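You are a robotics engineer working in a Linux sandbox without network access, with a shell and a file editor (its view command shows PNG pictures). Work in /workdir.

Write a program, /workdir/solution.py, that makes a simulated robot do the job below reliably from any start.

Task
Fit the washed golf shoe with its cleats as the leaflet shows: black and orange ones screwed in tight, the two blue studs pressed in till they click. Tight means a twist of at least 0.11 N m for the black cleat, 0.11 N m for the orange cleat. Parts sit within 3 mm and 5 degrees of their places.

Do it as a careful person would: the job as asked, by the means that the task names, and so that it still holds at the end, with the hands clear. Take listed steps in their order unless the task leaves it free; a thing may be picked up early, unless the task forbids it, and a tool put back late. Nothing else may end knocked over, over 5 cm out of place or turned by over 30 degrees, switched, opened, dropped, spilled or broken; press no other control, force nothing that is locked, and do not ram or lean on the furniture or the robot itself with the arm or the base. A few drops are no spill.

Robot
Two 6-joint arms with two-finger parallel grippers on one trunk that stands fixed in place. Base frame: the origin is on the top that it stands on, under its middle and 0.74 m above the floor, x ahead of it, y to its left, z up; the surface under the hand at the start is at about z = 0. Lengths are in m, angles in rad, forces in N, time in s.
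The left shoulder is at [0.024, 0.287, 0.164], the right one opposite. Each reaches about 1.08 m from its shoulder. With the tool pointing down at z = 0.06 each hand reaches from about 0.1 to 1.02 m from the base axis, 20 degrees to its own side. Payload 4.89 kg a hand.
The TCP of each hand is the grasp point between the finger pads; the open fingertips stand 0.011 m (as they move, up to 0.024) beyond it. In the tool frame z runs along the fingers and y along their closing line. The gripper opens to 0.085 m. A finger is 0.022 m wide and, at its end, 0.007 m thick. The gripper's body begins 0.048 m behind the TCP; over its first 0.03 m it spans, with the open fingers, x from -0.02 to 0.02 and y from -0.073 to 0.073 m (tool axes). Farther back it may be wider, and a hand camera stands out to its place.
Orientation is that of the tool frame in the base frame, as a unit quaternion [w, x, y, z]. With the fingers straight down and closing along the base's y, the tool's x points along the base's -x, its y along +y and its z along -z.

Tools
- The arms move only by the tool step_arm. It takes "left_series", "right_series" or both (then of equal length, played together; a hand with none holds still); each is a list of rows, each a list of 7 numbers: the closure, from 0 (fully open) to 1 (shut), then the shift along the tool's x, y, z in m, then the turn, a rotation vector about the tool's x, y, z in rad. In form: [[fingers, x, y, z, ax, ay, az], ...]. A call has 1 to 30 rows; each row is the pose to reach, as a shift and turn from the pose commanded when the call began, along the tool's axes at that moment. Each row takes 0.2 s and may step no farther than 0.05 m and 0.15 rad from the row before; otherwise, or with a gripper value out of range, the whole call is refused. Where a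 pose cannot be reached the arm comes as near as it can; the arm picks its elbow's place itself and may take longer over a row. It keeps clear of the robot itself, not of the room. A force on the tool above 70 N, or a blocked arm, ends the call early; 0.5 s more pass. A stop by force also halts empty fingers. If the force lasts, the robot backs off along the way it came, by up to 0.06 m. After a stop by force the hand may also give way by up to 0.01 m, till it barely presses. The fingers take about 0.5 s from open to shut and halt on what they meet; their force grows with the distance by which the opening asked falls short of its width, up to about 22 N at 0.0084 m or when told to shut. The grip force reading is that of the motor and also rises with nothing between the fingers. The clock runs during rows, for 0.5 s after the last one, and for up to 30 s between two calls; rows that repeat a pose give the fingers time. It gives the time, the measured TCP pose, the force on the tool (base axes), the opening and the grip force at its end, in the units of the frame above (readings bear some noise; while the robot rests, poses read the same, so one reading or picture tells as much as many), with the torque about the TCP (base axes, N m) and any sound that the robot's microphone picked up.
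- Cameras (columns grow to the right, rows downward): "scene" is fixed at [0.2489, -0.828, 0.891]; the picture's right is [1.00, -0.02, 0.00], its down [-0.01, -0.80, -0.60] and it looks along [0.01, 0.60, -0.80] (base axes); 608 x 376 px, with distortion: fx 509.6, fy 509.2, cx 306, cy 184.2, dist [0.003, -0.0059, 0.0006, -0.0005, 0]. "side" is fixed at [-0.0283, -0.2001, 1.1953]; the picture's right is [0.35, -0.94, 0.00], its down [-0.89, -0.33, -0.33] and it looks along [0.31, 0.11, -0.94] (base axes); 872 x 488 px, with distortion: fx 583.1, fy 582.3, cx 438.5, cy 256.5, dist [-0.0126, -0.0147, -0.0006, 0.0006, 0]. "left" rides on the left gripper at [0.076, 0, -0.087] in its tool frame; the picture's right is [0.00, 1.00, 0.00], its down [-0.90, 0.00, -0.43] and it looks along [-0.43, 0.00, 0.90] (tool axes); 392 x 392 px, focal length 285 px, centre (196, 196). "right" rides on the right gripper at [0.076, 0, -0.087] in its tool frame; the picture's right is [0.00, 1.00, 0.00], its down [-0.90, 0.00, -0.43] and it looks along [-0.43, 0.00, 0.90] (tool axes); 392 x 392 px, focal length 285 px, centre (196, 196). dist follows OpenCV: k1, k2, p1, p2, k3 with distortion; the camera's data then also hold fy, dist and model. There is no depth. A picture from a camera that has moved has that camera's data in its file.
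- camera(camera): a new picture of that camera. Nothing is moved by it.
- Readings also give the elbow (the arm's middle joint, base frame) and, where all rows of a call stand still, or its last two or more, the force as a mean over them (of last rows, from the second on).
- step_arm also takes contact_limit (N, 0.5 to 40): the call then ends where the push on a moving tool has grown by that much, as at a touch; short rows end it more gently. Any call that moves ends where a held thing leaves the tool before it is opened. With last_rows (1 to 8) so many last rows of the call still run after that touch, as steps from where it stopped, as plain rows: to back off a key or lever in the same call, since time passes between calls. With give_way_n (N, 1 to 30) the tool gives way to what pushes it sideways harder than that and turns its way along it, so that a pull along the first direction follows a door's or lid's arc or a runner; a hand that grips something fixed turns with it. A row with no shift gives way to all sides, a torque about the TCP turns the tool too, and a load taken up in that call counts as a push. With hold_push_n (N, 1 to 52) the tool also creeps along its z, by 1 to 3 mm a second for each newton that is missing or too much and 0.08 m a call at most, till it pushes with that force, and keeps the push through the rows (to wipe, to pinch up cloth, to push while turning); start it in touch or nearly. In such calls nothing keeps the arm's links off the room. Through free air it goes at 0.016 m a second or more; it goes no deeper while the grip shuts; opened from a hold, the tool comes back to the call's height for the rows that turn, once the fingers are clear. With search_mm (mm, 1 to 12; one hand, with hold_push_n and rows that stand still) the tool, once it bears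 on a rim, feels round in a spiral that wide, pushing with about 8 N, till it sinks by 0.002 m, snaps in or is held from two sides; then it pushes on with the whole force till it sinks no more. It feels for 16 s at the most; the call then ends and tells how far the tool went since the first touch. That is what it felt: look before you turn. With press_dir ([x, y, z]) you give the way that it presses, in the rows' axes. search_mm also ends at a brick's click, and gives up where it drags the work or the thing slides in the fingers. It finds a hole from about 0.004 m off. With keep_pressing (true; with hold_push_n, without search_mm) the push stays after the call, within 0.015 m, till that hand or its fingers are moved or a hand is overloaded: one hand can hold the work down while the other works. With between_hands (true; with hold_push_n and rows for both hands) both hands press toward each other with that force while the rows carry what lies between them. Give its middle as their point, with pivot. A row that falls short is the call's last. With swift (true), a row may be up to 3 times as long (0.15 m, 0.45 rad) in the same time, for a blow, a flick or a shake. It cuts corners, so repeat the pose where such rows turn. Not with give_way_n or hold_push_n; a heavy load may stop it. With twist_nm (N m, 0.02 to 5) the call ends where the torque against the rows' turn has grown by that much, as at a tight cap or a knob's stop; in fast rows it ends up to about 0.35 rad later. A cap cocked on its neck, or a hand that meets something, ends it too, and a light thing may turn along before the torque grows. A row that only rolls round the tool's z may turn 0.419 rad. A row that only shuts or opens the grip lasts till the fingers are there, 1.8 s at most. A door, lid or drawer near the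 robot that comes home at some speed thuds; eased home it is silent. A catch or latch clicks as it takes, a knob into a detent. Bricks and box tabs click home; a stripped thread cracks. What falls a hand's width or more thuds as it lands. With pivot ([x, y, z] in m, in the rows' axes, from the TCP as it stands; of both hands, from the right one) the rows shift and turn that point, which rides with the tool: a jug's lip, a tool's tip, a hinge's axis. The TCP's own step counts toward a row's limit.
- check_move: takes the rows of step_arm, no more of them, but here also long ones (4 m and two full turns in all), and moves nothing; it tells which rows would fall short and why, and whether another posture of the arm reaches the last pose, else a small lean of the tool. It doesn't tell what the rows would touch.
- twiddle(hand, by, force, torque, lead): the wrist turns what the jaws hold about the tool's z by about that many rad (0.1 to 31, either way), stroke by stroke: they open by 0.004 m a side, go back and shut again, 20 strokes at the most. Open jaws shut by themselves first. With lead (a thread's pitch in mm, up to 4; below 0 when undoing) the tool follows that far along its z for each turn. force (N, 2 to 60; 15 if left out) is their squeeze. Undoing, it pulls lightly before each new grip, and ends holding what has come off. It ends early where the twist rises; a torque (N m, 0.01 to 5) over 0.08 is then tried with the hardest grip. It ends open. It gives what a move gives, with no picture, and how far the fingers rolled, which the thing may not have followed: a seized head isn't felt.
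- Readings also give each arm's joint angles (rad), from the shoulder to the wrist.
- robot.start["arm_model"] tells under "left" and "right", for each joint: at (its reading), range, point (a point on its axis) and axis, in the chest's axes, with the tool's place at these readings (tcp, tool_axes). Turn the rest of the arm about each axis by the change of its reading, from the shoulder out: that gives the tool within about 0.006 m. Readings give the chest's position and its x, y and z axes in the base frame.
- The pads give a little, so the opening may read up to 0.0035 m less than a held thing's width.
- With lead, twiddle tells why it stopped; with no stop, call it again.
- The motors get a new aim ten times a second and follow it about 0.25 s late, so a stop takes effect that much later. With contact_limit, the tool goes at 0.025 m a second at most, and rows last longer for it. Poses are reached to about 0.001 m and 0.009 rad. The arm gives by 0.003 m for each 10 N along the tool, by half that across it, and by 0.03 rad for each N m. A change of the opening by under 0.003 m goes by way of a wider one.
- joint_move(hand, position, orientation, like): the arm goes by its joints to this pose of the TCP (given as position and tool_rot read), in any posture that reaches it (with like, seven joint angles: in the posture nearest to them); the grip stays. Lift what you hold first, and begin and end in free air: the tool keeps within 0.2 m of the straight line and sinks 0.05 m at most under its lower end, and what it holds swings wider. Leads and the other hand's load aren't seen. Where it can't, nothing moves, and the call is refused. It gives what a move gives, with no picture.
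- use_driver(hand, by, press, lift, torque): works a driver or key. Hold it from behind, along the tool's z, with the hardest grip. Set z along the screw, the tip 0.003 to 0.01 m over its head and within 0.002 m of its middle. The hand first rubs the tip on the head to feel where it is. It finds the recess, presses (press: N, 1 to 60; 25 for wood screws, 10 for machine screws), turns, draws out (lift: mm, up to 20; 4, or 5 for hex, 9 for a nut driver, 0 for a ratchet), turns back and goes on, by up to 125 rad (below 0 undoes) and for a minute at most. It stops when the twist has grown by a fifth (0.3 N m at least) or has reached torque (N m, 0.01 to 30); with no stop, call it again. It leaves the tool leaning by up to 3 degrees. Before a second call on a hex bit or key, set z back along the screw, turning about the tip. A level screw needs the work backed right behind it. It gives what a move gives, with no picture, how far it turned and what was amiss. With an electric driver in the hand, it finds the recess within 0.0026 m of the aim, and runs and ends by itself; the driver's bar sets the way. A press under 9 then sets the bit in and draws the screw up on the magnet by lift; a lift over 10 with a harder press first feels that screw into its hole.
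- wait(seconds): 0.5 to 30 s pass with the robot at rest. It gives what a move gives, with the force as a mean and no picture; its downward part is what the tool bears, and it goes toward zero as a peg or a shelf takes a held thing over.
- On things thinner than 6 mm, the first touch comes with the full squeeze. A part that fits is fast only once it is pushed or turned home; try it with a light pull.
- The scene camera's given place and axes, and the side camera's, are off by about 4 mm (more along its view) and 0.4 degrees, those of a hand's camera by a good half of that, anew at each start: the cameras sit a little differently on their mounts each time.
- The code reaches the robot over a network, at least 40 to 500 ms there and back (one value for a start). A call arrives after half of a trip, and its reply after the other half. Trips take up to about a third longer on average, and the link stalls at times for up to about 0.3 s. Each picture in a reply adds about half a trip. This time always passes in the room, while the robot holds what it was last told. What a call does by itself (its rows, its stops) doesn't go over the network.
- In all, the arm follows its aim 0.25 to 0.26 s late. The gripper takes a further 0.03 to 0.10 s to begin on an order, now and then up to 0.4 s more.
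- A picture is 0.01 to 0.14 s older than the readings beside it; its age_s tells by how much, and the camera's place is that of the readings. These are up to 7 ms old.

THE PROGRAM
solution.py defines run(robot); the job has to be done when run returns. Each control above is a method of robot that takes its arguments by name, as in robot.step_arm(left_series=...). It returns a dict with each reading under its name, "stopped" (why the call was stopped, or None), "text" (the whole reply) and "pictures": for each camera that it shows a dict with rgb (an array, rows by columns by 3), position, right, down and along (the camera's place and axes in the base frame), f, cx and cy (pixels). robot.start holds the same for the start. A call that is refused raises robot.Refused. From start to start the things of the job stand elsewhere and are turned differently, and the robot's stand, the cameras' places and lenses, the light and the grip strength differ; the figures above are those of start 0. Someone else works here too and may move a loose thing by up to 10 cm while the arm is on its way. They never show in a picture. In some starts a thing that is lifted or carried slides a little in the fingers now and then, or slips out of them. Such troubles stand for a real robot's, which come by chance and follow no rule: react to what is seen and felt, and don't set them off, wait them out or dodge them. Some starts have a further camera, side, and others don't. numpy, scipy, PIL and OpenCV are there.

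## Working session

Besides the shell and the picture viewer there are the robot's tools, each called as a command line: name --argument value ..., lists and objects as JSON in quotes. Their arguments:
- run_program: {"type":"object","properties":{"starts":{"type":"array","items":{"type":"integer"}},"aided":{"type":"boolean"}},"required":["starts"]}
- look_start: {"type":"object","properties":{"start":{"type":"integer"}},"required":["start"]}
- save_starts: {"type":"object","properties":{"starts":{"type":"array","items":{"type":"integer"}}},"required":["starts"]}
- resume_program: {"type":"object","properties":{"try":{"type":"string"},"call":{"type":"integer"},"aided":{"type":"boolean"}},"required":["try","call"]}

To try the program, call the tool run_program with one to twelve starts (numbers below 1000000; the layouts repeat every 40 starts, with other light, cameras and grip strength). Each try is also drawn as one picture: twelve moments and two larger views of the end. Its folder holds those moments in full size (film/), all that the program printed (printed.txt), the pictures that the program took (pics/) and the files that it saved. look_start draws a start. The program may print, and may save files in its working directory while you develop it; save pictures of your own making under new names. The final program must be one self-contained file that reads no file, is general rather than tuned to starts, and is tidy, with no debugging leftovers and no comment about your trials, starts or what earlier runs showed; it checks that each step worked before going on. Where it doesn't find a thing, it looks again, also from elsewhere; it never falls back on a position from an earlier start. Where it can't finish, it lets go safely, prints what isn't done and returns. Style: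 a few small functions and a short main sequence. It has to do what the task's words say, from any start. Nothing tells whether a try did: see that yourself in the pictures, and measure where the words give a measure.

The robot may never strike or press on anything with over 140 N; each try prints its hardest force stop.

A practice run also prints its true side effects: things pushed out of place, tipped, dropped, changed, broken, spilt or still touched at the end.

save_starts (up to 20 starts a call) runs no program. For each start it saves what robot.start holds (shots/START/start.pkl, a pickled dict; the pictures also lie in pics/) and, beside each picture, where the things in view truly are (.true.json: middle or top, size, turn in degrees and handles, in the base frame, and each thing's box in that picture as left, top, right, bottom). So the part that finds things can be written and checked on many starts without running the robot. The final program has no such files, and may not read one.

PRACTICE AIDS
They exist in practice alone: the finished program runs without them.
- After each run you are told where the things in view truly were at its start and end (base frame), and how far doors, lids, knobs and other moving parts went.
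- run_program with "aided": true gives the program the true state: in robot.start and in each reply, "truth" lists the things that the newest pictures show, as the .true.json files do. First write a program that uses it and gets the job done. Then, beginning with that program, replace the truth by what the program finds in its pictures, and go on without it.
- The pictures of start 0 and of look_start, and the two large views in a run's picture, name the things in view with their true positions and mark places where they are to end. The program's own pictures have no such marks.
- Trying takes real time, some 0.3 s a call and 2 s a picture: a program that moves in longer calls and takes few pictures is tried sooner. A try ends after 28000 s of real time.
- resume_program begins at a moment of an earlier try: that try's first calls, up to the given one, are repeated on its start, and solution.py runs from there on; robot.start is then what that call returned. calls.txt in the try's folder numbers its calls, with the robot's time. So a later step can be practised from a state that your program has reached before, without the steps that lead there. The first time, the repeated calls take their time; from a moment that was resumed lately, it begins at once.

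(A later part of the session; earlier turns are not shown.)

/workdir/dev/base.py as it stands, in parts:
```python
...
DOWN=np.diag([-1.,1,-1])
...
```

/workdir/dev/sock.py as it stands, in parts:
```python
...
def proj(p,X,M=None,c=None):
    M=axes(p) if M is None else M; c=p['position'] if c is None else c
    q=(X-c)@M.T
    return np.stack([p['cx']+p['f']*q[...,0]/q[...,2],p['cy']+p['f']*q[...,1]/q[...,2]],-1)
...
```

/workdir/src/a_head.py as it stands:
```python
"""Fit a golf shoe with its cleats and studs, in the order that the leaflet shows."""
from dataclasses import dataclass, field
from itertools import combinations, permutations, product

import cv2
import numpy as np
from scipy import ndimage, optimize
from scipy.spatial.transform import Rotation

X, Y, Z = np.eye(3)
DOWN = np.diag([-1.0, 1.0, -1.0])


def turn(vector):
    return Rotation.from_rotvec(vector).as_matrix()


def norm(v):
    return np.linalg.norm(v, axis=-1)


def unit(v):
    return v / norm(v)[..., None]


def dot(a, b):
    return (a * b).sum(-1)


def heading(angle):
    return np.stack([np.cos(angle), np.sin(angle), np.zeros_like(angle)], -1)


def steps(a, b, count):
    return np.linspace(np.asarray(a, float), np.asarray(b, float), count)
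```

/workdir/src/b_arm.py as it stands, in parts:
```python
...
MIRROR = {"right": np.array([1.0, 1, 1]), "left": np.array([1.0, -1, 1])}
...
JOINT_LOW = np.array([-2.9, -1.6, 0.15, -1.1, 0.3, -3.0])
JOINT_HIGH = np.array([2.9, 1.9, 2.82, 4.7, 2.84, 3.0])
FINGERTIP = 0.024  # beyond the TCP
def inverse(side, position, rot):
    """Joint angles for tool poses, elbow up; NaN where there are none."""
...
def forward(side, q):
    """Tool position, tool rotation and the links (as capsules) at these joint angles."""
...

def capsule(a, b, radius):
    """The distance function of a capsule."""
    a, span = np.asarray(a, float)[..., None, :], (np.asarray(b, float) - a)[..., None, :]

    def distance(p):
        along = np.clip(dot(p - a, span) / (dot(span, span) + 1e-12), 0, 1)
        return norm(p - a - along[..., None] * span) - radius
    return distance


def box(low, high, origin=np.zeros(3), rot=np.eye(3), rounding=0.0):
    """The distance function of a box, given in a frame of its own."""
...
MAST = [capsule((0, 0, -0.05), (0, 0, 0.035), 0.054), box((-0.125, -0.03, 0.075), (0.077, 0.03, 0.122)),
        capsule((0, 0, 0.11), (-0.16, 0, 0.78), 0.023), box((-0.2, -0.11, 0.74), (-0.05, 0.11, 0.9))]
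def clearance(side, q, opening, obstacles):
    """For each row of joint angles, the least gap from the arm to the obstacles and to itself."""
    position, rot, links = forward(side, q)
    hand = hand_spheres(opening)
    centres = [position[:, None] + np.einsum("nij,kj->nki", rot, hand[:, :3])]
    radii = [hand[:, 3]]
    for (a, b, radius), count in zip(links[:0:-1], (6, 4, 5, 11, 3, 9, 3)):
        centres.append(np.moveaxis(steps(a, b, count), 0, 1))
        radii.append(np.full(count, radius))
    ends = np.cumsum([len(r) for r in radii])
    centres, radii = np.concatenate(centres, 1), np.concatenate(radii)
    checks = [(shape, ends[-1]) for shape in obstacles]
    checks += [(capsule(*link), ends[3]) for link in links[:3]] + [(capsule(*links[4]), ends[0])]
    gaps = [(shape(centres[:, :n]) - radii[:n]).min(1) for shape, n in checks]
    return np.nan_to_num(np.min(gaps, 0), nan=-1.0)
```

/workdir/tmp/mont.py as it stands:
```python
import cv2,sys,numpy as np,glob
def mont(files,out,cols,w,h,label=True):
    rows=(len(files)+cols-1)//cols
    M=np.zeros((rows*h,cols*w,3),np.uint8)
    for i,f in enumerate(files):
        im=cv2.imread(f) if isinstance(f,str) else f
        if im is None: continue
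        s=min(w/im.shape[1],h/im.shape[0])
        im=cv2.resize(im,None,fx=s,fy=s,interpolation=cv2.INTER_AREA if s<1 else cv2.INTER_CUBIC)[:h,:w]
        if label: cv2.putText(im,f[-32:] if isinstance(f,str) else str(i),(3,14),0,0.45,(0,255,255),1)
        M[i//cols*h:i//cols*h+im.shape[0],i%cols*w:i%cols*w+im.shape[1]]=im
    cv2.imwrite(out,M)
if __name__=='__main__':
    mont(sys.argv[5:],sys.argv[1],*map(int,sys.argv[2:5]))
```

```bash
cd /workdir; cat > tmp/t3.py <<'E'
import pickle,time,sys
for f in ('a_head','b_arm'): exec(open(f'src/{f}.py').read())
np.set_printoptions(precision=3,suppress=True,linewidth=200)
T=pickle.load(open('tmp/truth40.pkl','rb'))
SHOE=[((-.05,-.11,.05),(.05,.026,.175),.022),((-.049,-.205,.068),(.044,-.06,.19),.036),((-.047,-.257,.088),(.041,-.15,.19),.04),
((-.046,-.086,-.01),(.046,.026,.011),0),((-.013,-.111,-.01),(.013,.051,.009),0),((-.022,-.052,-.02),(.022,-.008,.07),.02)]
yaw,lean=[g.ravel() for g in np.meshgrid(np.radians(np.arange(0,360,7.5)),np.radians(np.arange(-54,68,4)))]
R=turn(yaw[:,None]*Z)@DOWN@turn(lean[:,None]*Y)
off=np.stack([-0.007*np.sin(lean),0*lean,0.022-0.002*abs(np.sin(lean))],-1)
for s,xy in [(5,(.258,-.147)),(6,(.081,-.01)),(11,(.23,-.241)),(12,(.297,.13)),(24,(.072,.041)),(24,(.149,.044)),(35,(.3,.175)),(36,(.08,.011)),(39,(.223,-.035))]:
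    sh=[t for t in T[s] if t['name']=='golf shoe']
    P=[t for t in T[s] if t['name'] in('black cleat','orange cleat','blue push-in stud')]
    c=np.array(sh[0]['centre'])+[-0.0003,0.1135,0]; c[2]=0
    fixed=dict(zip(['foot','bracket','pole','head'],MAST))
    fixed.update(zip(['heel','mid','toe','plate','tabs','col'],[box(a,b,c,rounding=r) for a,b,r in SHOE]))
    fixed.update(table=lambda p:p[...,2]+0.003)
    for t in T[s]:
        if 'rack' in t['name']: fixed[t['name']]=box((-.047,-.047,-.01),(.047,.047,.014),np.array([*t['centre'][:2],0]),turn(Z*np.radians(t['yaw'])))
    t=min(P,key=lambda t:norm(np.array(t['centre'][:2])-xy))
    print(s,t['name'],t['centre'],t['tilt'],(t['centre']-c)*1000,[(r['name'],(r['centre']-c)[:2]*1000,r['yaw']) for r in T[s] if 'rack' in r['name']])
    stud='stud' in t['name']
    for k,o in enumerate(P):
        if o is not t: fixed[o['name'][:3]+str(k)]=capsule([*o['centre'][:2],.008],[*o['centre'][:2],.01],.013)
    for h in('right','left'):
        p=np.array([*t['centre'][:2],0.011 if stud else 0.010])-np.einsum('nij,nj->ni',R,off)
        q=inverse(h,p,R); w=0.026 if stud else 0.032
        g=clearance(h,q,w,list(fixed.values()))
        g0=clearance(h,q,w,[v for k,v in fixed.items() if k[:3] not in('bla','ora','blu') and 'rack' not in k])
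        i=g.argmax()
        gs={k:round(1000*clearance(h,q[i:i+1],w,[v])[0],1) for k,v in fixed.items()}; gs['self']=round(1000*clearance(h,q[i:i+1],w,[])[0],1)
        print('   ',h,round(np.degrees(yaw[i])),round(np.degrees(lean[i])),round(g[i]*1000,1),'noloose',round(g0.max()*1000,1),sorted(gs.items(),key=lambda x:x[1])[:4])
E
time python tmp/t3.py | sed 's/np.float64//g'
```

```text
5 blue push-in stud [0.258, -0.147, 0.009] 0 [   0.3 -179.5    9. ] []
    right 0 66 7.9 noloose 8.6 [('mid', (7.9)), ('ora4', (7.9)), ('table', (8.6)), ('toe', (10.8))]
    left 0 66 7.9 noloose 8.6 [('mid', (7.9)), ('ora4', (7.9)), ('table', (8.6)), ('toe', (10.8))]
6 black cleat [0.081, -0.01, 0.01] 0 [-126.7  -42.5   10. ] []
    right 278 34 -2.7 noloose 6.0 [('foot', (-2.7)), ('heel', (-2.0)), ('mid', (3.5)), ('bracket', (3.9))]
    left 278 58 0.9 noloose 6.0 [('heel', (0.9)), ('foot', (3.3)), ('mid', (5.9)), ('toe', (6.6))]
11 black cleat [0.23, -0.241, 0.01] 0 [ -27.7 -223.5   10. ] []
    right 308 66 4.2 noloose 7.7 [('toe', (4.2)), ('blu7', (4.7)), ('table', (7.6)), ('mid', (46.1))]
    left 188 58 7.6 noloose 7.6 [('table', (7.6)), ('pole', (8.9)), ('mid', (13.0)), ('toe', (13.8))]
12 orange cleat [0.297, 0.13, 0.011] 43 [-10.7  97.5  11. ] [('cleat rack', array([-19.7, 152.5]), -90.0)]
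    right 270 -14 -1.7 noloose 10.2 [('cleat rack', (-1.7)), ('table', (8.5)), ('tabs', (34.1)), ('heel', (38.2))]
    left 270 -14 -1.7 noloose 10.2 [('cleat rack', (-1.7)), ('table', (8.5)), ('tabs', (34.1)), ('heel', (38.2))]
24 black cleat [0.072, 0.041, 0.01] 0 [-135.7  -91.5   10. ] []
    right 53 18 6.9 noloose 9.0 [('bracket', (6.9)), ('table', (8.1)), ('mid', (9.7)), ('pole', (10.1))]
    left 53 18 6.9 noloose 9.0 [('bracket', (6.9)), ('table', (8.1)), ('mid', (9.7)), ('pole', (10.1))]
24 orange cleat [0.149, 0.044, 0.01] 0 [-58.7 -88.5  10. ] []
    right 142 58 -2.4 noloose 5.2 [('plate', (-2.4)), ('bracket', (1.3)), ('foot', (6.0)), ('table', (7.6))]
    left 142 58 -2.4 noloose 1.6 [('plate', (-2.4)), ('pole', (0.6)), ('bracket', (1.3)), ('foot', (6.0))]
35 black cleat [0.3, 0.175, 0.016] 0 [-7.7 42.5 16. ] []
    right 128 58 0.2 noloose 0.2 [('tabs', (0.2)), ('plate', (0.5)), ('table', (7.6)), ('foot', (15.4))]
    left 285 -22 -2.6 noloose -2.6 [('heel', (-2.6)), ('tabs', (-2.2)), ('plate', (0.3)), ('table', (7.8))]
36 orange cleat [0.08, 0.011, 0.01] 0 [-127.7  -21.5   10. ] []
    right 75 66 2.8 noloose 5.3 [('foot', (2.8)), ('table', (7.6)), ('blu6', (8.5)), ('heel', (9.1))]
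    left 45 22 -2.0 noloose 5.3 [('bracket', (-2.0)), ('heel', (-1.9)), ('foot', (4.6)), ('table', (7.8))]
39 black cleat [0.223, -0.035, 0.011] 42 [ -34.7 -217.5   11. ] [('stud rack', array([ -30.7, -274.5]), -71.0)]
    right 292 62 -2.7 noloose 7.7 [('stud rack', (-2.7)), ('toe', (-2.4)), ('table', (7.7)), ('bla0', (35.1))]
    left 292 62 -2.7 noloose 7.7 [('stud rack', (-2.7)), ('toe', (-2.4)), ('table', (7.7)), ('bla0', (35.1))]
real	0m10.455s
user	0m9.028s
sys	0m1.392s
```

```bash
cd /workdir; ls runs/008_start9 runs/008_start9/pics | head -60 | tr '\n' ' '; head -20 runs/008_start9/calls.txt | cut -c1-200; cat shots/0/pics/000_right.json; python -c "
import pickle
s=pickle.load(open('shots/0/start.pkl','rb')); print(s.keys()); print(s['text'][:1500])"; ls -la --time-style=full-iso runs/008_start9 runs/007_start0 | cut -c30-
```

```text
runs/008_start9: calls.txt film film.png log.pkl pics printed.txt solution.py  runs/008_start9/pics: 000_left.json 000_left.png 000_right.json 000_right.png 000_scene.json 000_scene.png 000_side.json 000_side.png 005_right.json 005_right.png 007_right.json 007_right.png 020_left.json 020_left.png 058_right.json 058_right.png 062_right.json 062_right.png 064_right.json 064_right.png 076_left.json 076_left.png 083_right.json 083_right.png 085_right.json 085_right.png 093_right.json 093_right.png 097_right.json 097_right.png 1 2.6 s step_arm
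2 6.3 s step_arm
3 8.5 s step_arm
4 8.7 s camera
5 10.5 s step_arm
6 10.7 s camera
7 12.7 s step_arm
8 13.6 s step_arm
9 14.5 s step_arm
10 15.5 s step_arm
11 16.8 s step_arm
12 19.5 s step_arm
13 23.9 s step_arm
14 26.3 s joint_move
15 28.6 s step_arm
16 28.8 s camera
17 31.2 s step_arm
18 33.8 s joint_move
19 38.1 s step_arm
20 40.0 s step_arm
{"position": [0.4128, -0.2757, 0.5363], "right": [-0.0013, 1.0, 0.0001], "down": [0.9039, 0.0012, 0.428], "along": [0.428, 0.0006, -0.9039], "f": 284.6, "cx": 196.0, "cy": 196.0, "age_s": 0.033}dict_keys(['stopped', 'text', 'clock', 'left_position', 'left_tool_rot', 'left_wrist_force', 'left_wrist_torque', 'left_opening', 'left_grasp_force', 'left_joint angles', 'left_elbow', 'right_position', 'right_tool_rot', 'right_wrist_force', 'right_wrist_torque', 'right_opening', 'right_grasp_force', 'right_joint angles', 'right_elbow', 'chest position', 'chest axes', 'pictures', 'arm_model'])
clock: 0.0
left_position: [0.5406, 0.1501, 0.3551]
left_tool_rot: [0.0, 0.0, 1.0, 0.0]
left_wrist_force: [0.1, 0.6, -0.6]
left_wrist_torque: [0.0, -0.01, 0.0]
left_opening: 0.0854
left_grasp_force: 0.1
left_joint angles: [0.265, 0.101, 0.0, 1.443, 1.545, 1.571, 0.267]
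left_elbow: [0.0995, 0.3985, 0.5876]
right_position: [0.4885, -0.2765, 0.45]
right_tool_rot: [0.0, 0.0, 1.0, 0.0]
right_wrist_force: [-0.4, -0.5, 0.3]
right_wrist_torque: [0.01, -0.02, 0.03]
right_opening: 0.0853
right_grasp_force: 0.0
right_joint angles: [0.023, -0.108, 0.0, 1.407, 1.299, 1.571, 0.023]
right_elbow: [0.0144, -0.414, 0.586]
chest position: [0.0001, -0.0002, 0.1641]
chest axes: [[1.0, 0.0, 0.0], [0.0, 1.0, 0.0], [0.0, 0.0, 1.0]]


4096 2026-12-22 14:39:02.987624351 +0000 .
4096 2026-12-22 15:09:50.783541368 +0000 ..
1081 1970-01-01 00:00:00.000000000 +0000 calls.txt
4096 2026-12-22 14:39:02.975624351 +0000 film
5730 1970-01-01 00:00:00.000000000 +0000 film.png
5645 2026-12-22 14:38:50.624136643 +0000 log.pkl
4096 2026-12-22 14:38:50.613529837 +0000 pics
6696 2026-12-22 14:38:49.569376385 +0000 printed.txt
4620 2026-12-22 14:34:40.169747130 +0000 solution.py



4096 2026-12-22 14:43:37.203612036 +0000 .
4096 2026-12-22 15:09:50.783541368 +0000 ..
1532 1970-01-01 00:00:00.000000000 +0000 calls.txt
4096 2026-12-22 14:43:37.191612037 +0000 film
2848 1970-01-01 00:00:00.000000000 +0000 film.png
7278 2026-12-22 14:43:24.627612601 +0000 log.pkl
4096 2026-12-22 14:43:24.618112178 +0000 pics
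9792 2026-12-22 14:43:23.494511200 +0000 printed.txt
4933 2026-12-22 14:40:18.299093727 +0000 solution.py
```

```bash
cd /workdir; python - <<'E'
s=open('src/b_arm.py').read()
a=s.index('def capsule'); b=s.index('MAST =')
new='''class Capsule:
    def __init__(self, a, b, radius):
        self.core, self.radius = np.stack([a, b], -2).astype(float), radius

    def distance(self, p):
        a, span = self.core[..., :1, :], np.diff(self.core, axis=-2)
        along = np.clip(dot(p - a, span) / dot(span, span), 0, 1)
        return norm(p - a - along[..., None] * span) - self.radius


class Box:
    def __init__(self, low, high, radius=0.0, origin=np.zeros(3), rot=np.eye(3)):
        self.middle, self.rot, self.radius = origin + rot @ np.add(low, high) / 2, rot, radius
        self.half = np.subtract(high, low) / 2 - radius
        self.core = self.middle + (np.array(list(product((-1, 1), repeat=3))) * self.half) @ rot.T

    def distance(self, p):
        d = np.abs((p - self.middle) @ self.rot) - self.half
        return norm(np.maximum(d, 0)) + np.minimum(d.max(-1), 0) - self.radius


'''
s=s[:a]+new+s[b:]
s=s.replace('capsule(','Capsule(').replace('box(','Box(').replace('shape(centres','shape.distance(centres')
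open('src/b_arm.py','w').write(s)
s=open('src/a_head.py').read()
s=s.replace('return np.linalg.norm(v, axis=-1)','return np.sqrt(dot(v, v))').replace('return (a * b).sum(-1)','return np.einsum("...i,...i", a, b)').replace('from scipy.spatial','from scipy.sparse.csgraph import shortest_path\nfrom scipy.spatial')
open('src/a_head.py','w').write(s)
E
cat >> src/b_arm.py <<'E'

def route(side, start, goal, opening, obstacles):
    """Joint waypoints from start to goal that keep clear of the obstacles, or None."""
    margin = min(0.03, 0.8 * clearance(side, np.array([start, goal]), opening, obstacles).min())
    nodes = [start, goal]
    for q in (start, goal):
        position, rot, _ = forward(side, q)
        for away, length in product((Z, -rot[:, 2], unit(Z - rot[:, 2])), (0.05, 0.12, 0.22)):
            nodes.append(inverse(side, position + length * away, rot))
    random = np.random.default_rng(0)
    high = random.normal([0, -0.1, 1.55, 1.45, 1.57, 0], [0.4, 0.25, 0.3, 0.4, 0.3, 0.3], (40, 6))
    high[:, [0, 5]] += steps(start, goal, 40)[:, [0, 5]]
    nodes = np.vstack([nodes, np.clip(high, JOINT_LOW, JOINT_HIGH)])
    usable = clearance(side, nodes, opening, obstacles) >= margin
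    usable[:2] = True
    nodes = nodes[usable]
    length = 0.1 + norm((nodes[:, None] - nodes) * [2, 2, 2, 1, 1, 0.5])
    free = set()
    for _ in range(150):
        before, path = shortest_path(length, indices=0, return_predecessors=True)[1], [1]
        while path[0] > 0:
            path.insert(0, before[path[0]])
        if path[0] < 0:
            break
        for a, b in set(zip(path, path[1:])) - free:
            if clearance(side, steps(nodes[a], nodes[b], int(20 * length[a, b]) + 3), opening, obstacles).min() < margin:
                length[a, b] = length[b, a] = np.inf
                break
            free.add((a, b))
        else:
            return nodes[path]
    return None

E
cat > src/c_hand.py <<'E'

# ---------------------------------------------------------------- moving a hand

LENS = np.array([0.076, 0, -0.087])  # the hand camera's place and axes in the tool frame
LENS_AXES = np.array([[0, 1, 0], [-0.9039, 0, -0.4277], [-0.4277, 0, 0.9039]])
PARKED = np.array([-0.9, -0.1, 1.45, 1.35, 1.57, 0])
OPEN = 0.085


class Trouble(Exception):
    """A step didn't work."""


class Hand:
    def __init__(self, cell, side):
        self.cell, self.side = cell, side
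        self.width = OPEN  # the opening that is asked for
        self.mount = np.zeros(6)  # the camera's turn and shift away from its given pose

    def read(self, name):
        return np.array(self.cell.reading[f"{self.side}_{name}"])

    @property
    def position(self):
        return self.read("position")

    @property
    def rot(self):
        return Rotation.from_quat(np.roll(self.read("tool_rot"), -1)).as_matrix()

    @property
    def joints(self):
        return np.delete(self.read("joint angles"), 2)

    def shapes(self):
        position, rot, links = forward(self.side, self.joints)
        return [Capsule(*link) for link in links] + [Box((-0.06, -0.073, -0.12), (0.1, 0.073, FINGERTIP), 0.01, position, rot)]

    def obstacles(self, leave_out=None):
        return self.cell.shapes(leave_out) + [s for h in self.cell.hands if h is not self for s in h.shapes()]

    def series(self, positions, rots):
        shifts, turns = (positions - self.position) @ self.rot, Rotation.from_matrix(self.rot.T @ rots).as_rotvec()
        closure = np.full(len(shifts), np.clip(1 - self.width / OPEN, 0, 1))
        return {f"{self.side}_series": np.column_stack([closure, shifts, turns]).tolist()}

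    def follow(self, positions, rots, stride, **options):
        """Run along a densely sampled path, easing into its end. Tell whether it got there without a stop."""
        turns = Rotation.from_matrix(rots[:-1].transpose(0, 2, 1) @ rots[1:]).magnitude()
        run = np.cumsum(np.r_[0, np.maximum(norm(np.diff(positions, axis=0)) / stride, turns / 0.125)])
        marks = np.r_[np.linspace(0, run[-1], int(run[-1]) + 2)[1:-1], run[-1] - min(run[-1], 1) * np.array([0.4, 0.15, 0.05, 0])]
        rows = np.minimum(np.searchsorted(run, marks), len(run) - 1)
        for chunk in np.array_split(rows, len(rows) // 24 + 1):
            reply = self.cell.call("step_arm", **self.series(positions[chunk], rots[chunk]), **options)
            if reply["stopped"] or norm(self.position - positions[chunk[-1]]) > 0.015:
                return False
        return True

    def move(self, position, rot=None, stride=0.02, **options):
        """Move in a straight line."""
        swing = Rotation.from_matrix(self.rot.T @ (self.rot if rot is None else rot)).as_rotvec()
        return self.follow(steps(self.position, position, 1000), self.rot @ turn(steps(0 * X, swing, 1000)), stride, **options)

    def settle(self, position, rot):
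        """Work off the last millimetre that friction leaves."""
        for _ in range(4):
            if norm(position - self.position) < 0.0005:
                break
            self.move(position + 0.2 * (self.position - position), rot)

    def travel(self, goal):
        """Go round the obstacles to these joint angles."""
        path = route(self.side, self.joints, goal, max(self.width, self.read("opening")), self.obstacles())
        if path is None:
            raise Trouble(f"no free way for the {self.side} arm")
        positions, rots, _ = forward(self.side, np.vstack([steps(a, b, 800) for a, b in zip(path, path[1:])]))
        if not self.follow(positions, rots, 0.035):
            raise Trouble(f"the {self.side} arm was held up on its way")

    def set_width(self, *widths):
        """Open or shut the fingers by way of these widths."""
        rows = [[float(np.clip(1 - w / OPEN, 0, 1)), 0, 0, 0, 0, 0, 0] for w in widths]
        self.width = widths[-1]
        return self.cell.call("step_arm", **{f"{self.side}_series": rows + rows[-1:]})

    def park(self):
        if np.abs(self.joints - PARKED)[:5].max() > 0.05:
            self.travel(PARKED)

    def look(self):
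        return View(self.cell.robot.camera(camera=self.side)["pictures"][self.side], self)

    def viewpoints(self, target, directions, distance):
        """Joint angles, clearances and directions of the camera poses that see the target from these directions."""
        along = -np.repeat(unit(np.array(directions)), 8, 0)
        right = np.cross(along, heading(np.resize(np.arange(8) * np.pi / 4, len(along)) + 0.01))
        rots = np.stack([unit(right), np.cross(along, unit(right)), along], -1) @ LENS_AXES
        q = inverse(self.side, target - distance * along - rots @ LENS, rots)
        return q, clearance(self.side, q, self.width, self.obstacles()), -along

    def look_from(self, target, directions, distance):
        """A picture of the target from the handiest of these directions, or None if none is free."""
        q, gaps, outward = self.viewpoints(target, directions, distance)
        cost = norm((q - self.joints) * [1, 1, 1, 1, 1, 0.4]) + 2 * np.abs(q[:, 4] - np.pi / 2)
        for i in [i for i in np.argsort(cost) if gaps[i] > 0.02][:3]:
            try:
                self.travel(q[i])
                return self.look()
            except Trouble:
                continue
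        return None

E
cat > dev/h1.py <<'E'

import pickle
np.set_printoptions(precision=3,suppress=True,linewidth=200)
SHOE=[((-.05,-.11,.05),(.05,.026,.175),.022),((-.049,-.205,.068),(.044,-.06,.19),.036),((-.047,-.257,.088),(.041,-.15,.19),.04),
((-.046,-.086,-.01),(.046,.026,.011),0),((-.013,-.111,-.01),(.013,.051,.009),0),((-.022,-.052,-.02),(.022,-.008,.07),.02)]
LOG=[]
class View:
    def __init__(s,p,hand):
        LOG.append(dict(p,side=hand.side,tag=hand.cell.tag,truth=dict(hand.cell.truth),read={k:v for k,v in hand.cell.reading.items() if k not in('pictures','text','truth','arm_model')}))
class Aid:
    def __init__(s,robot,cell): s.r=robot; s.cell=cell
    def camera(s,camera):
        c=s.r.camera(camera=camera); s.cell.take(c); return c
class Cell:
    def __init__(s,robot):
        s.raw=robot; s.robot=Aid(robot,s); s.reading=robot.start; s.hands=[Hand(s,'right'),Hand(s,'left')]; s.truth={}; s.take(robot.start); s.tag=''
    def take(s,r):
        for t in r.get('truth') or []:
            k=t['name']
            if k in('black cleat','orange cleat','blue push-in stud'):
                near=[q for q,v in s.truth.items() if v['name']==k and norm(np.array(v['centre'])-t['centre'])<0.012]
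                k=near[0] if near else k+str(len(s.truth))
            s.truth[k]=t
    def call(s,name,**kw):
        s.reading=r=getattr(s.raw,name)(**kw)
        extra=[l for l in r['text'].split('\n') if not l.startswith(('clock','left_','right_','chest','left joints','right joints'))]
        if extra: print(r['clock'],s.tag,name,*[e[:200] for e in extra])
        return r
    def heel(s):
        c=np.array(s.truth['golf shoe']['centre'])+[-0.0003,0.1135,0]; c[2]=0; return c
    def shapes(s,leave=None):
        c=s.heel()
        o=MAST+[Box(a,b,r,c) for a,b,r in SHOE]+[Box((-2,-2,-1),(2,2,0)),Box((c[0]+.39,-2,-1),(2,2,2))]
        if 'leaflet' in s.truth:
            t=s.truth['leaflet']; o.append(Box((-.24,-.11,0),(.24,.11,.27),0,np.array([*t['centre'][:2],0]),turn(Z*np.radians(t['yaw']))))
        else: o.append(Box((c[0]+.08,-.8,0),(1,.1,.27)))
        for k,t in s.truth.items():
            if k[-1].isdigit(): o.append(Capsule([*t['centre'][:2],.008],[*t['centre'][:2],.01],.013))
        return o
def slant(az,ob): az,ob=np.radians(az),np.radians(ob); return heading(az)*np.sin(ob)+Z*np.cos(ob)
def run(robot):
    cell=Cell(robot); R,L=cell.hands
    L.park()
    for h in (R,L):
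        m=MIRROR[h.side]
        cell.tag='survey'
        for t,d in [((.42,-.35,0),slant(180,18)),((.2,-.38,0),slant(45,12)),((.3,-.05,0),Z),((.12,-.12,0),slant(0,22))]:
            if h.look_from(np.array(t)*m,[d*m],0.52) is None: print('no view',h.side,t)
        c=cell.heel()
        cell.tag='sole'
        for t,az,ob in [(-.11,0,0),(-.16,-90,30),(-.06,90,30),(-.11,180,30),(-.11,0,30)]:
            if h.look_from(c+[0,t,.157],[slant(az,ob)],0.24) is None: print('no sole view',h.side,t,az)
        cell.tag='under'
        for t,az in ([(-.18,-140),(-.18,-40)] if h is R else [(-.04,140),(-.04,40)]):
            if h.look_from(c+[0,t,0],[slant(az+k,48) for k in(-15,0,15)],0.36) is None: print('no under view',h.side,t,az)
        parts=[(k,t) for k,t in cell.truth.items() if k[-1].isdigit() and (t['centre'][1]<0)==(h is R)]
        parts.sort(key=lambda kt:(-kt[1]['tilt'],'stud' not in kt[0]))
        for k,t in parts[:3]:
            p=np.array(t['centre']); used=[]
            cell.tag='near '+k
            for ob in (55,55,30):
                D=np.array([slant(a,ob) for a in range(0,360,20)])
                rays=p+D[:,None]*np.linspace(.04,.2,12)[:,None]
                free=np.min([s.distance(rays.reshape(-1,3)).reshape(len(D),-1).min(1) for s in cell.shapes()],0)>0.013
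                for u in used: free&=D@u<np.cos(np.radians(45))
                if not free.any() or h.look_from(p,D[free],0.19) is None: print('no near view',k,ob); continue
                used.append(-np.array(LOG[-1]['along']))
        h.park()
    pickle.dump(LOG,open('log.pkl','wb')); print(len(LOG),cell.reading['clock'])
E
cat src/a_head.py src/b_arm.py src/c_hand.py dev/h1.py > solution.py
```

```text
(no output)
```

run_program --starts '[2,39]' --aided true

```text
start 2: the program ran to its end; ended at 164 s after 75 calls; force stops 0; side effects: none; picture: runs/016_start2/film.png
truly, at the start (base frame, m): black cleat middle [0.332, 0.377, 0.01], turned -104.0 degrees; black cleat middle [0.4, 0.185, 0.01], turned -72.0 degrees; black cleat middle [0.369, -0.26, 0.01], turned -177.0 degrees; black cleat middle [0.3, -0.064, 0.01], turned 155.0 degrees; orange cleat middle [0.476, 0.306, 0.01], turned -39.0 degrees; orange cleat middle [0.382, -0.313, 0.01], turned -7.0 degrees; blue push-in stud middle [0.143, 0.247, 0.009], turned 147.0 degrees; blue push-in stud middle [0.405, 0.033, 0.009], turned -139.0 degrees; golf shoe middle [0.308, 0.069, 0.105], turned -90.0 degrees; shoelace carton middle [0.618, 0.64, 0.03], turned -97.0 degrees
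truly, at the end (base frame, m): black cleat middle [0.332, 0.377, 0.01], turned -104.0 degrees; black cleat middle [0.4, 0.185, 0.01], turned -72.0 degrees; black cleat middle [0.369, -0.26, 0.01], turned -177.0 degrees; black cleat middle [0.3, -0.064, 0.01], turned 155.0 degrees; orange cleat middle [0.476, 0.306, 0.01], turned -39.0 degrees; orange cleat middle [0.382, -0.313, 0.01], turned -7.0 degrees; blue push-in stud middle [0.143, 0.247, 0.009], turned 147.0 degrees; blue push-in stud middle [0.405, 0.033, 0.009], turned -139.0 degrees; shoelace carton middle [0.618, 0.64, 0.03], turned -97.0 degrees
no under view right -0.18 -40
no near view black cleat2 55
no near view black cleat3 55
no near view orange cleat5 55
no near view orange cleat5 30
no near view blue push-in stud7 55
no near view blue push-in stud7 30
33 164.2

start 39: the program ran to its end; ended at 170 s after 73 calls; force stops 0; side effects: none; picture: runs/016_start39/film.png
truly, at the start (base frame, m): black cleat middle [0.27, 0.018, 0.01], turned 105.0 degrees; black cleat middle [0.137, 0.13, 0.01], turned -66.0 degrees; black cleat middle [0.328, 0.031, 0.01], turned 31.0 degrees; black cleat middle [0.223, -0.035, 0.011], turned 75.0 degrees; orange cleat middle [0.265, 0.458, 0.01], turned 78.0 degrees; orange cleat middle [0.118, -0.197, 0.01], turned -144.0 degrees; blue push-in stud middle [0.203, 0.04, 0.009], turned 145.0 degrees; blue push-in stud middle [0.269, -0.268, 0.009], turned -175.0 degrees; golf shoe middle [0.258, 0.069, 0.105], turned -90.0 degrees; leaflet middle [0.486, -0.168, 0.133], turned -84.0 degrees; shoelace carton middle [0.568, 0.64, 0.03], turned -97.0 degrees; stud rack middle [0.227, -0.092, 0.007], turned -71.0 degrees
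truly, at the end (base frame, m): black cleat middle [0.27, 0.018, 0.01], turned 105.0 degrees; black cleat middle [0.137, 0.13, 0.01], turned -66.0 degrees; black cleat middle [0.328, 0.031, 0.01], turned 31.0 degrees; black cleat middle [0.223, -0.035, 0.011], turned 75.0 degrees; orange cleat middle [0.265, 0.458, 0.01], turned 78.0 degrees; orange cleat middle [0.118, -0.197, 0.01], turned -144.0 degrees; blue push-in stud middle [0.203, 0.04, 0.009], turned 145.0 degrees; blue push-in stud middle [0.269, -0.268, 0.009], turned -175.0 degrees; shoelace carton middle [0.568, 0.64, 0.03], turned -97.0 degrees
no under view right -0.18 -40
no near view black cleat3 55
no near view black cleat3 30
no near view blue push-in stud6 55
no near view blue push-in stud6 55
no near view black cleat0 55
no near view black cleat0 55
no near view black cleat0 30
no near view black cleat1 55
31 169.7
```

```bash
cd /workdir; ls runs | tail -3; cat > tmp/show.py <<'E'
import sys,pickle,numpy as np; sys.path.insert(0,'tmp')
from mont import mont
L=pickle.load(open(sys.argv[1]+'/log.pkl','rb'))
pat=sys.argv[2].split(',')
S=[l for l in L if l['tag'].split(' ')[0] in pat]
mont([l['rgb'][...,::-1].copy() for l in S],'tmp/m.png',int(sys.argv[3]),int(sys.argv[4]),int(sys.argv[4]))
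E
python tmp/show.py runs/016_start39 survey,sole,under,near 7 280
```

```text
015_start0
016_start2
016_start39
```

View /workdir/tmp/m.png

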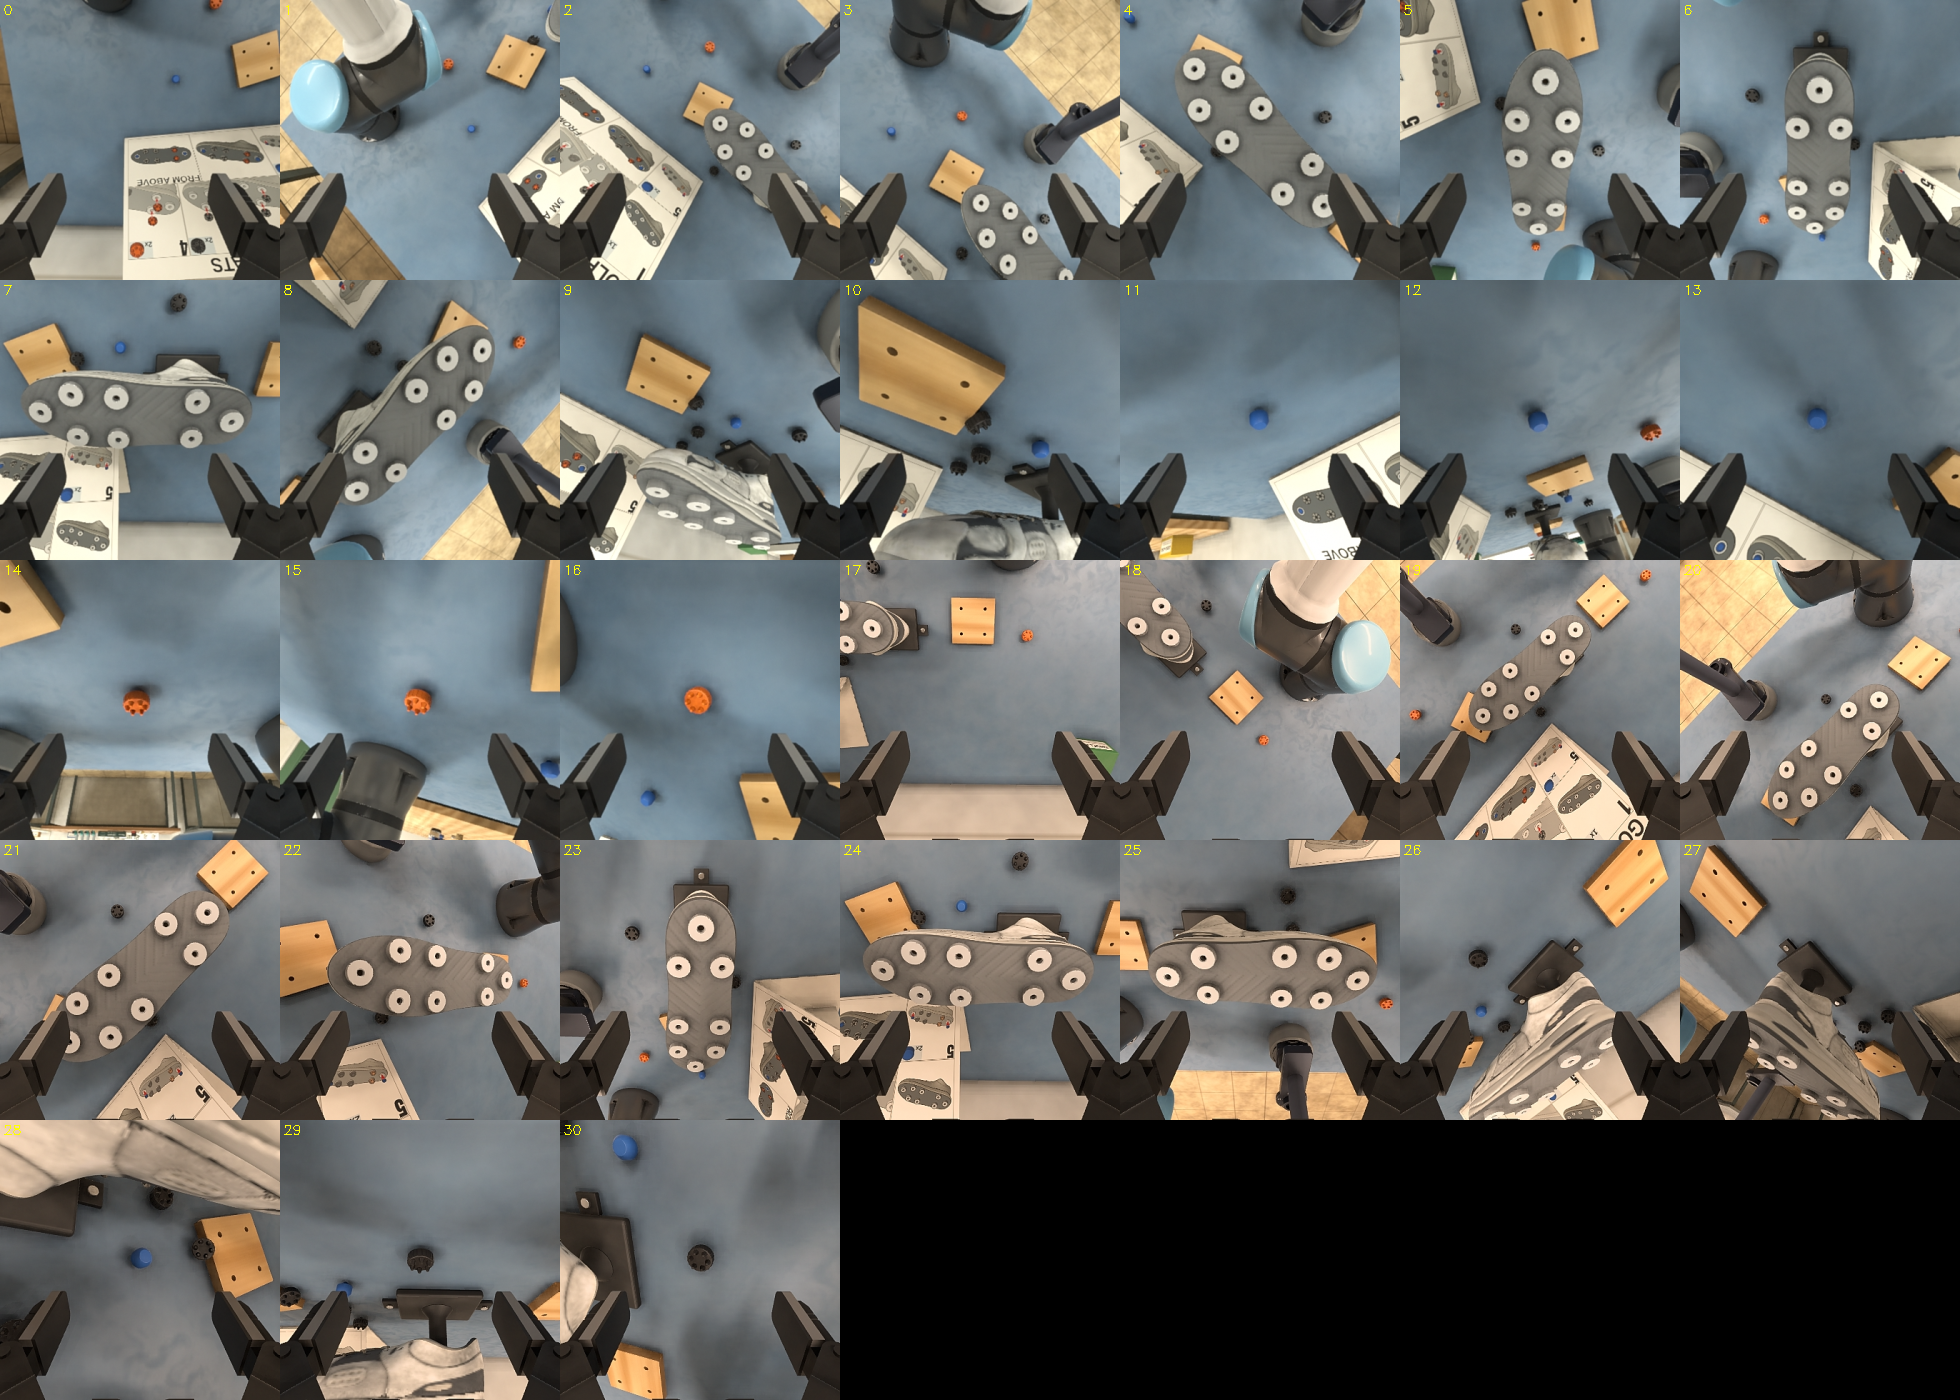

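```bash
cd /workdir; cat > tmp/crop.py <<'E'
import sys; sys.path.insert(0,'dev'); sys.path.insert(0,'tmp')
from sock import *
from mont import mont
ims=[]
for run in sys.argv[1:]:
    L=pickle.load(open(run+'/log.pkl','rb'))
    for l in L:
        if not l['tag'].startswith('near'): continue
        t=l['truth'][l['tag'][5:]]
        u,v=np.round(proj(l,np.array(t['centre']))).astype(int)
        c=l['rgb'][v-34:v+34,u-34:u+34,::-1].astype(float)
        c=np.clip(c/np.percentile(c,80)*170,0,255).astype(np.uint8)
        ims.append(c); print(len(ims)-1,t['name'][:3],t['tilt'],round(np.degrees(np.arccos(-l['along'][2]))),l['rgb'][v,u],l['rgb'][v,u+30],end='; ')
mont(ims,'tmp/m.png',6,300,300)
E
python tmp/crop.py runs/016_start39 runs/016_start2
```

```text
0 bla 42 55 [64 60 54] [ 90 105 116]; 1 blu 0 55 [ 55  92 151] [115 137 150]; 2 blu 0 55 [ 45  76 122] [119 134 141]; 3 blu 0 31 [ 54  89 144] [ 83  98 107]; 4 ora 0 55 [156  72  24] [133 149 158]; 5 ora 0 55 [255 141  67] [108 124 136]; 6 ora 0 30 [251 124  44] [108 124 137]; 7 blu 0 30 [ 71  95 138] [100 103 105]; 8 bla 0 55 [64 56 50] [115 122 127]; 9 bla 0 30 [59 50 42] [108 114 117]; 10 bla 0 55 [36 35 35] [ 94 116 133]; 11 bla 0 31 [61 61 59] [ 86 102 115]; 12 bla 0 55 [29 29 28] [72 87 99]; 13 bla 0 30 [45 44 42] [ 89 108 124]; 14 ora 0 55 [202  97  30] [ 97 118 136]; 15 blu 180 55 [ 36  73 133] [151 116  77]; 16 blu 180 55 [ 20  52 104] [198 156 103]; 17 blu 180 30 [ 44  76 129] [102 119 134]; 18 blu 0 55 [34 55 93] [101 111 122]; 19 bla 0 55 [108 104  99] [112 128 140]; 20 bla 0 55 [27 26 24] [104 117 130]; 21 bla 0 30 [59 56 52] [ 86 100 112]; 
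```

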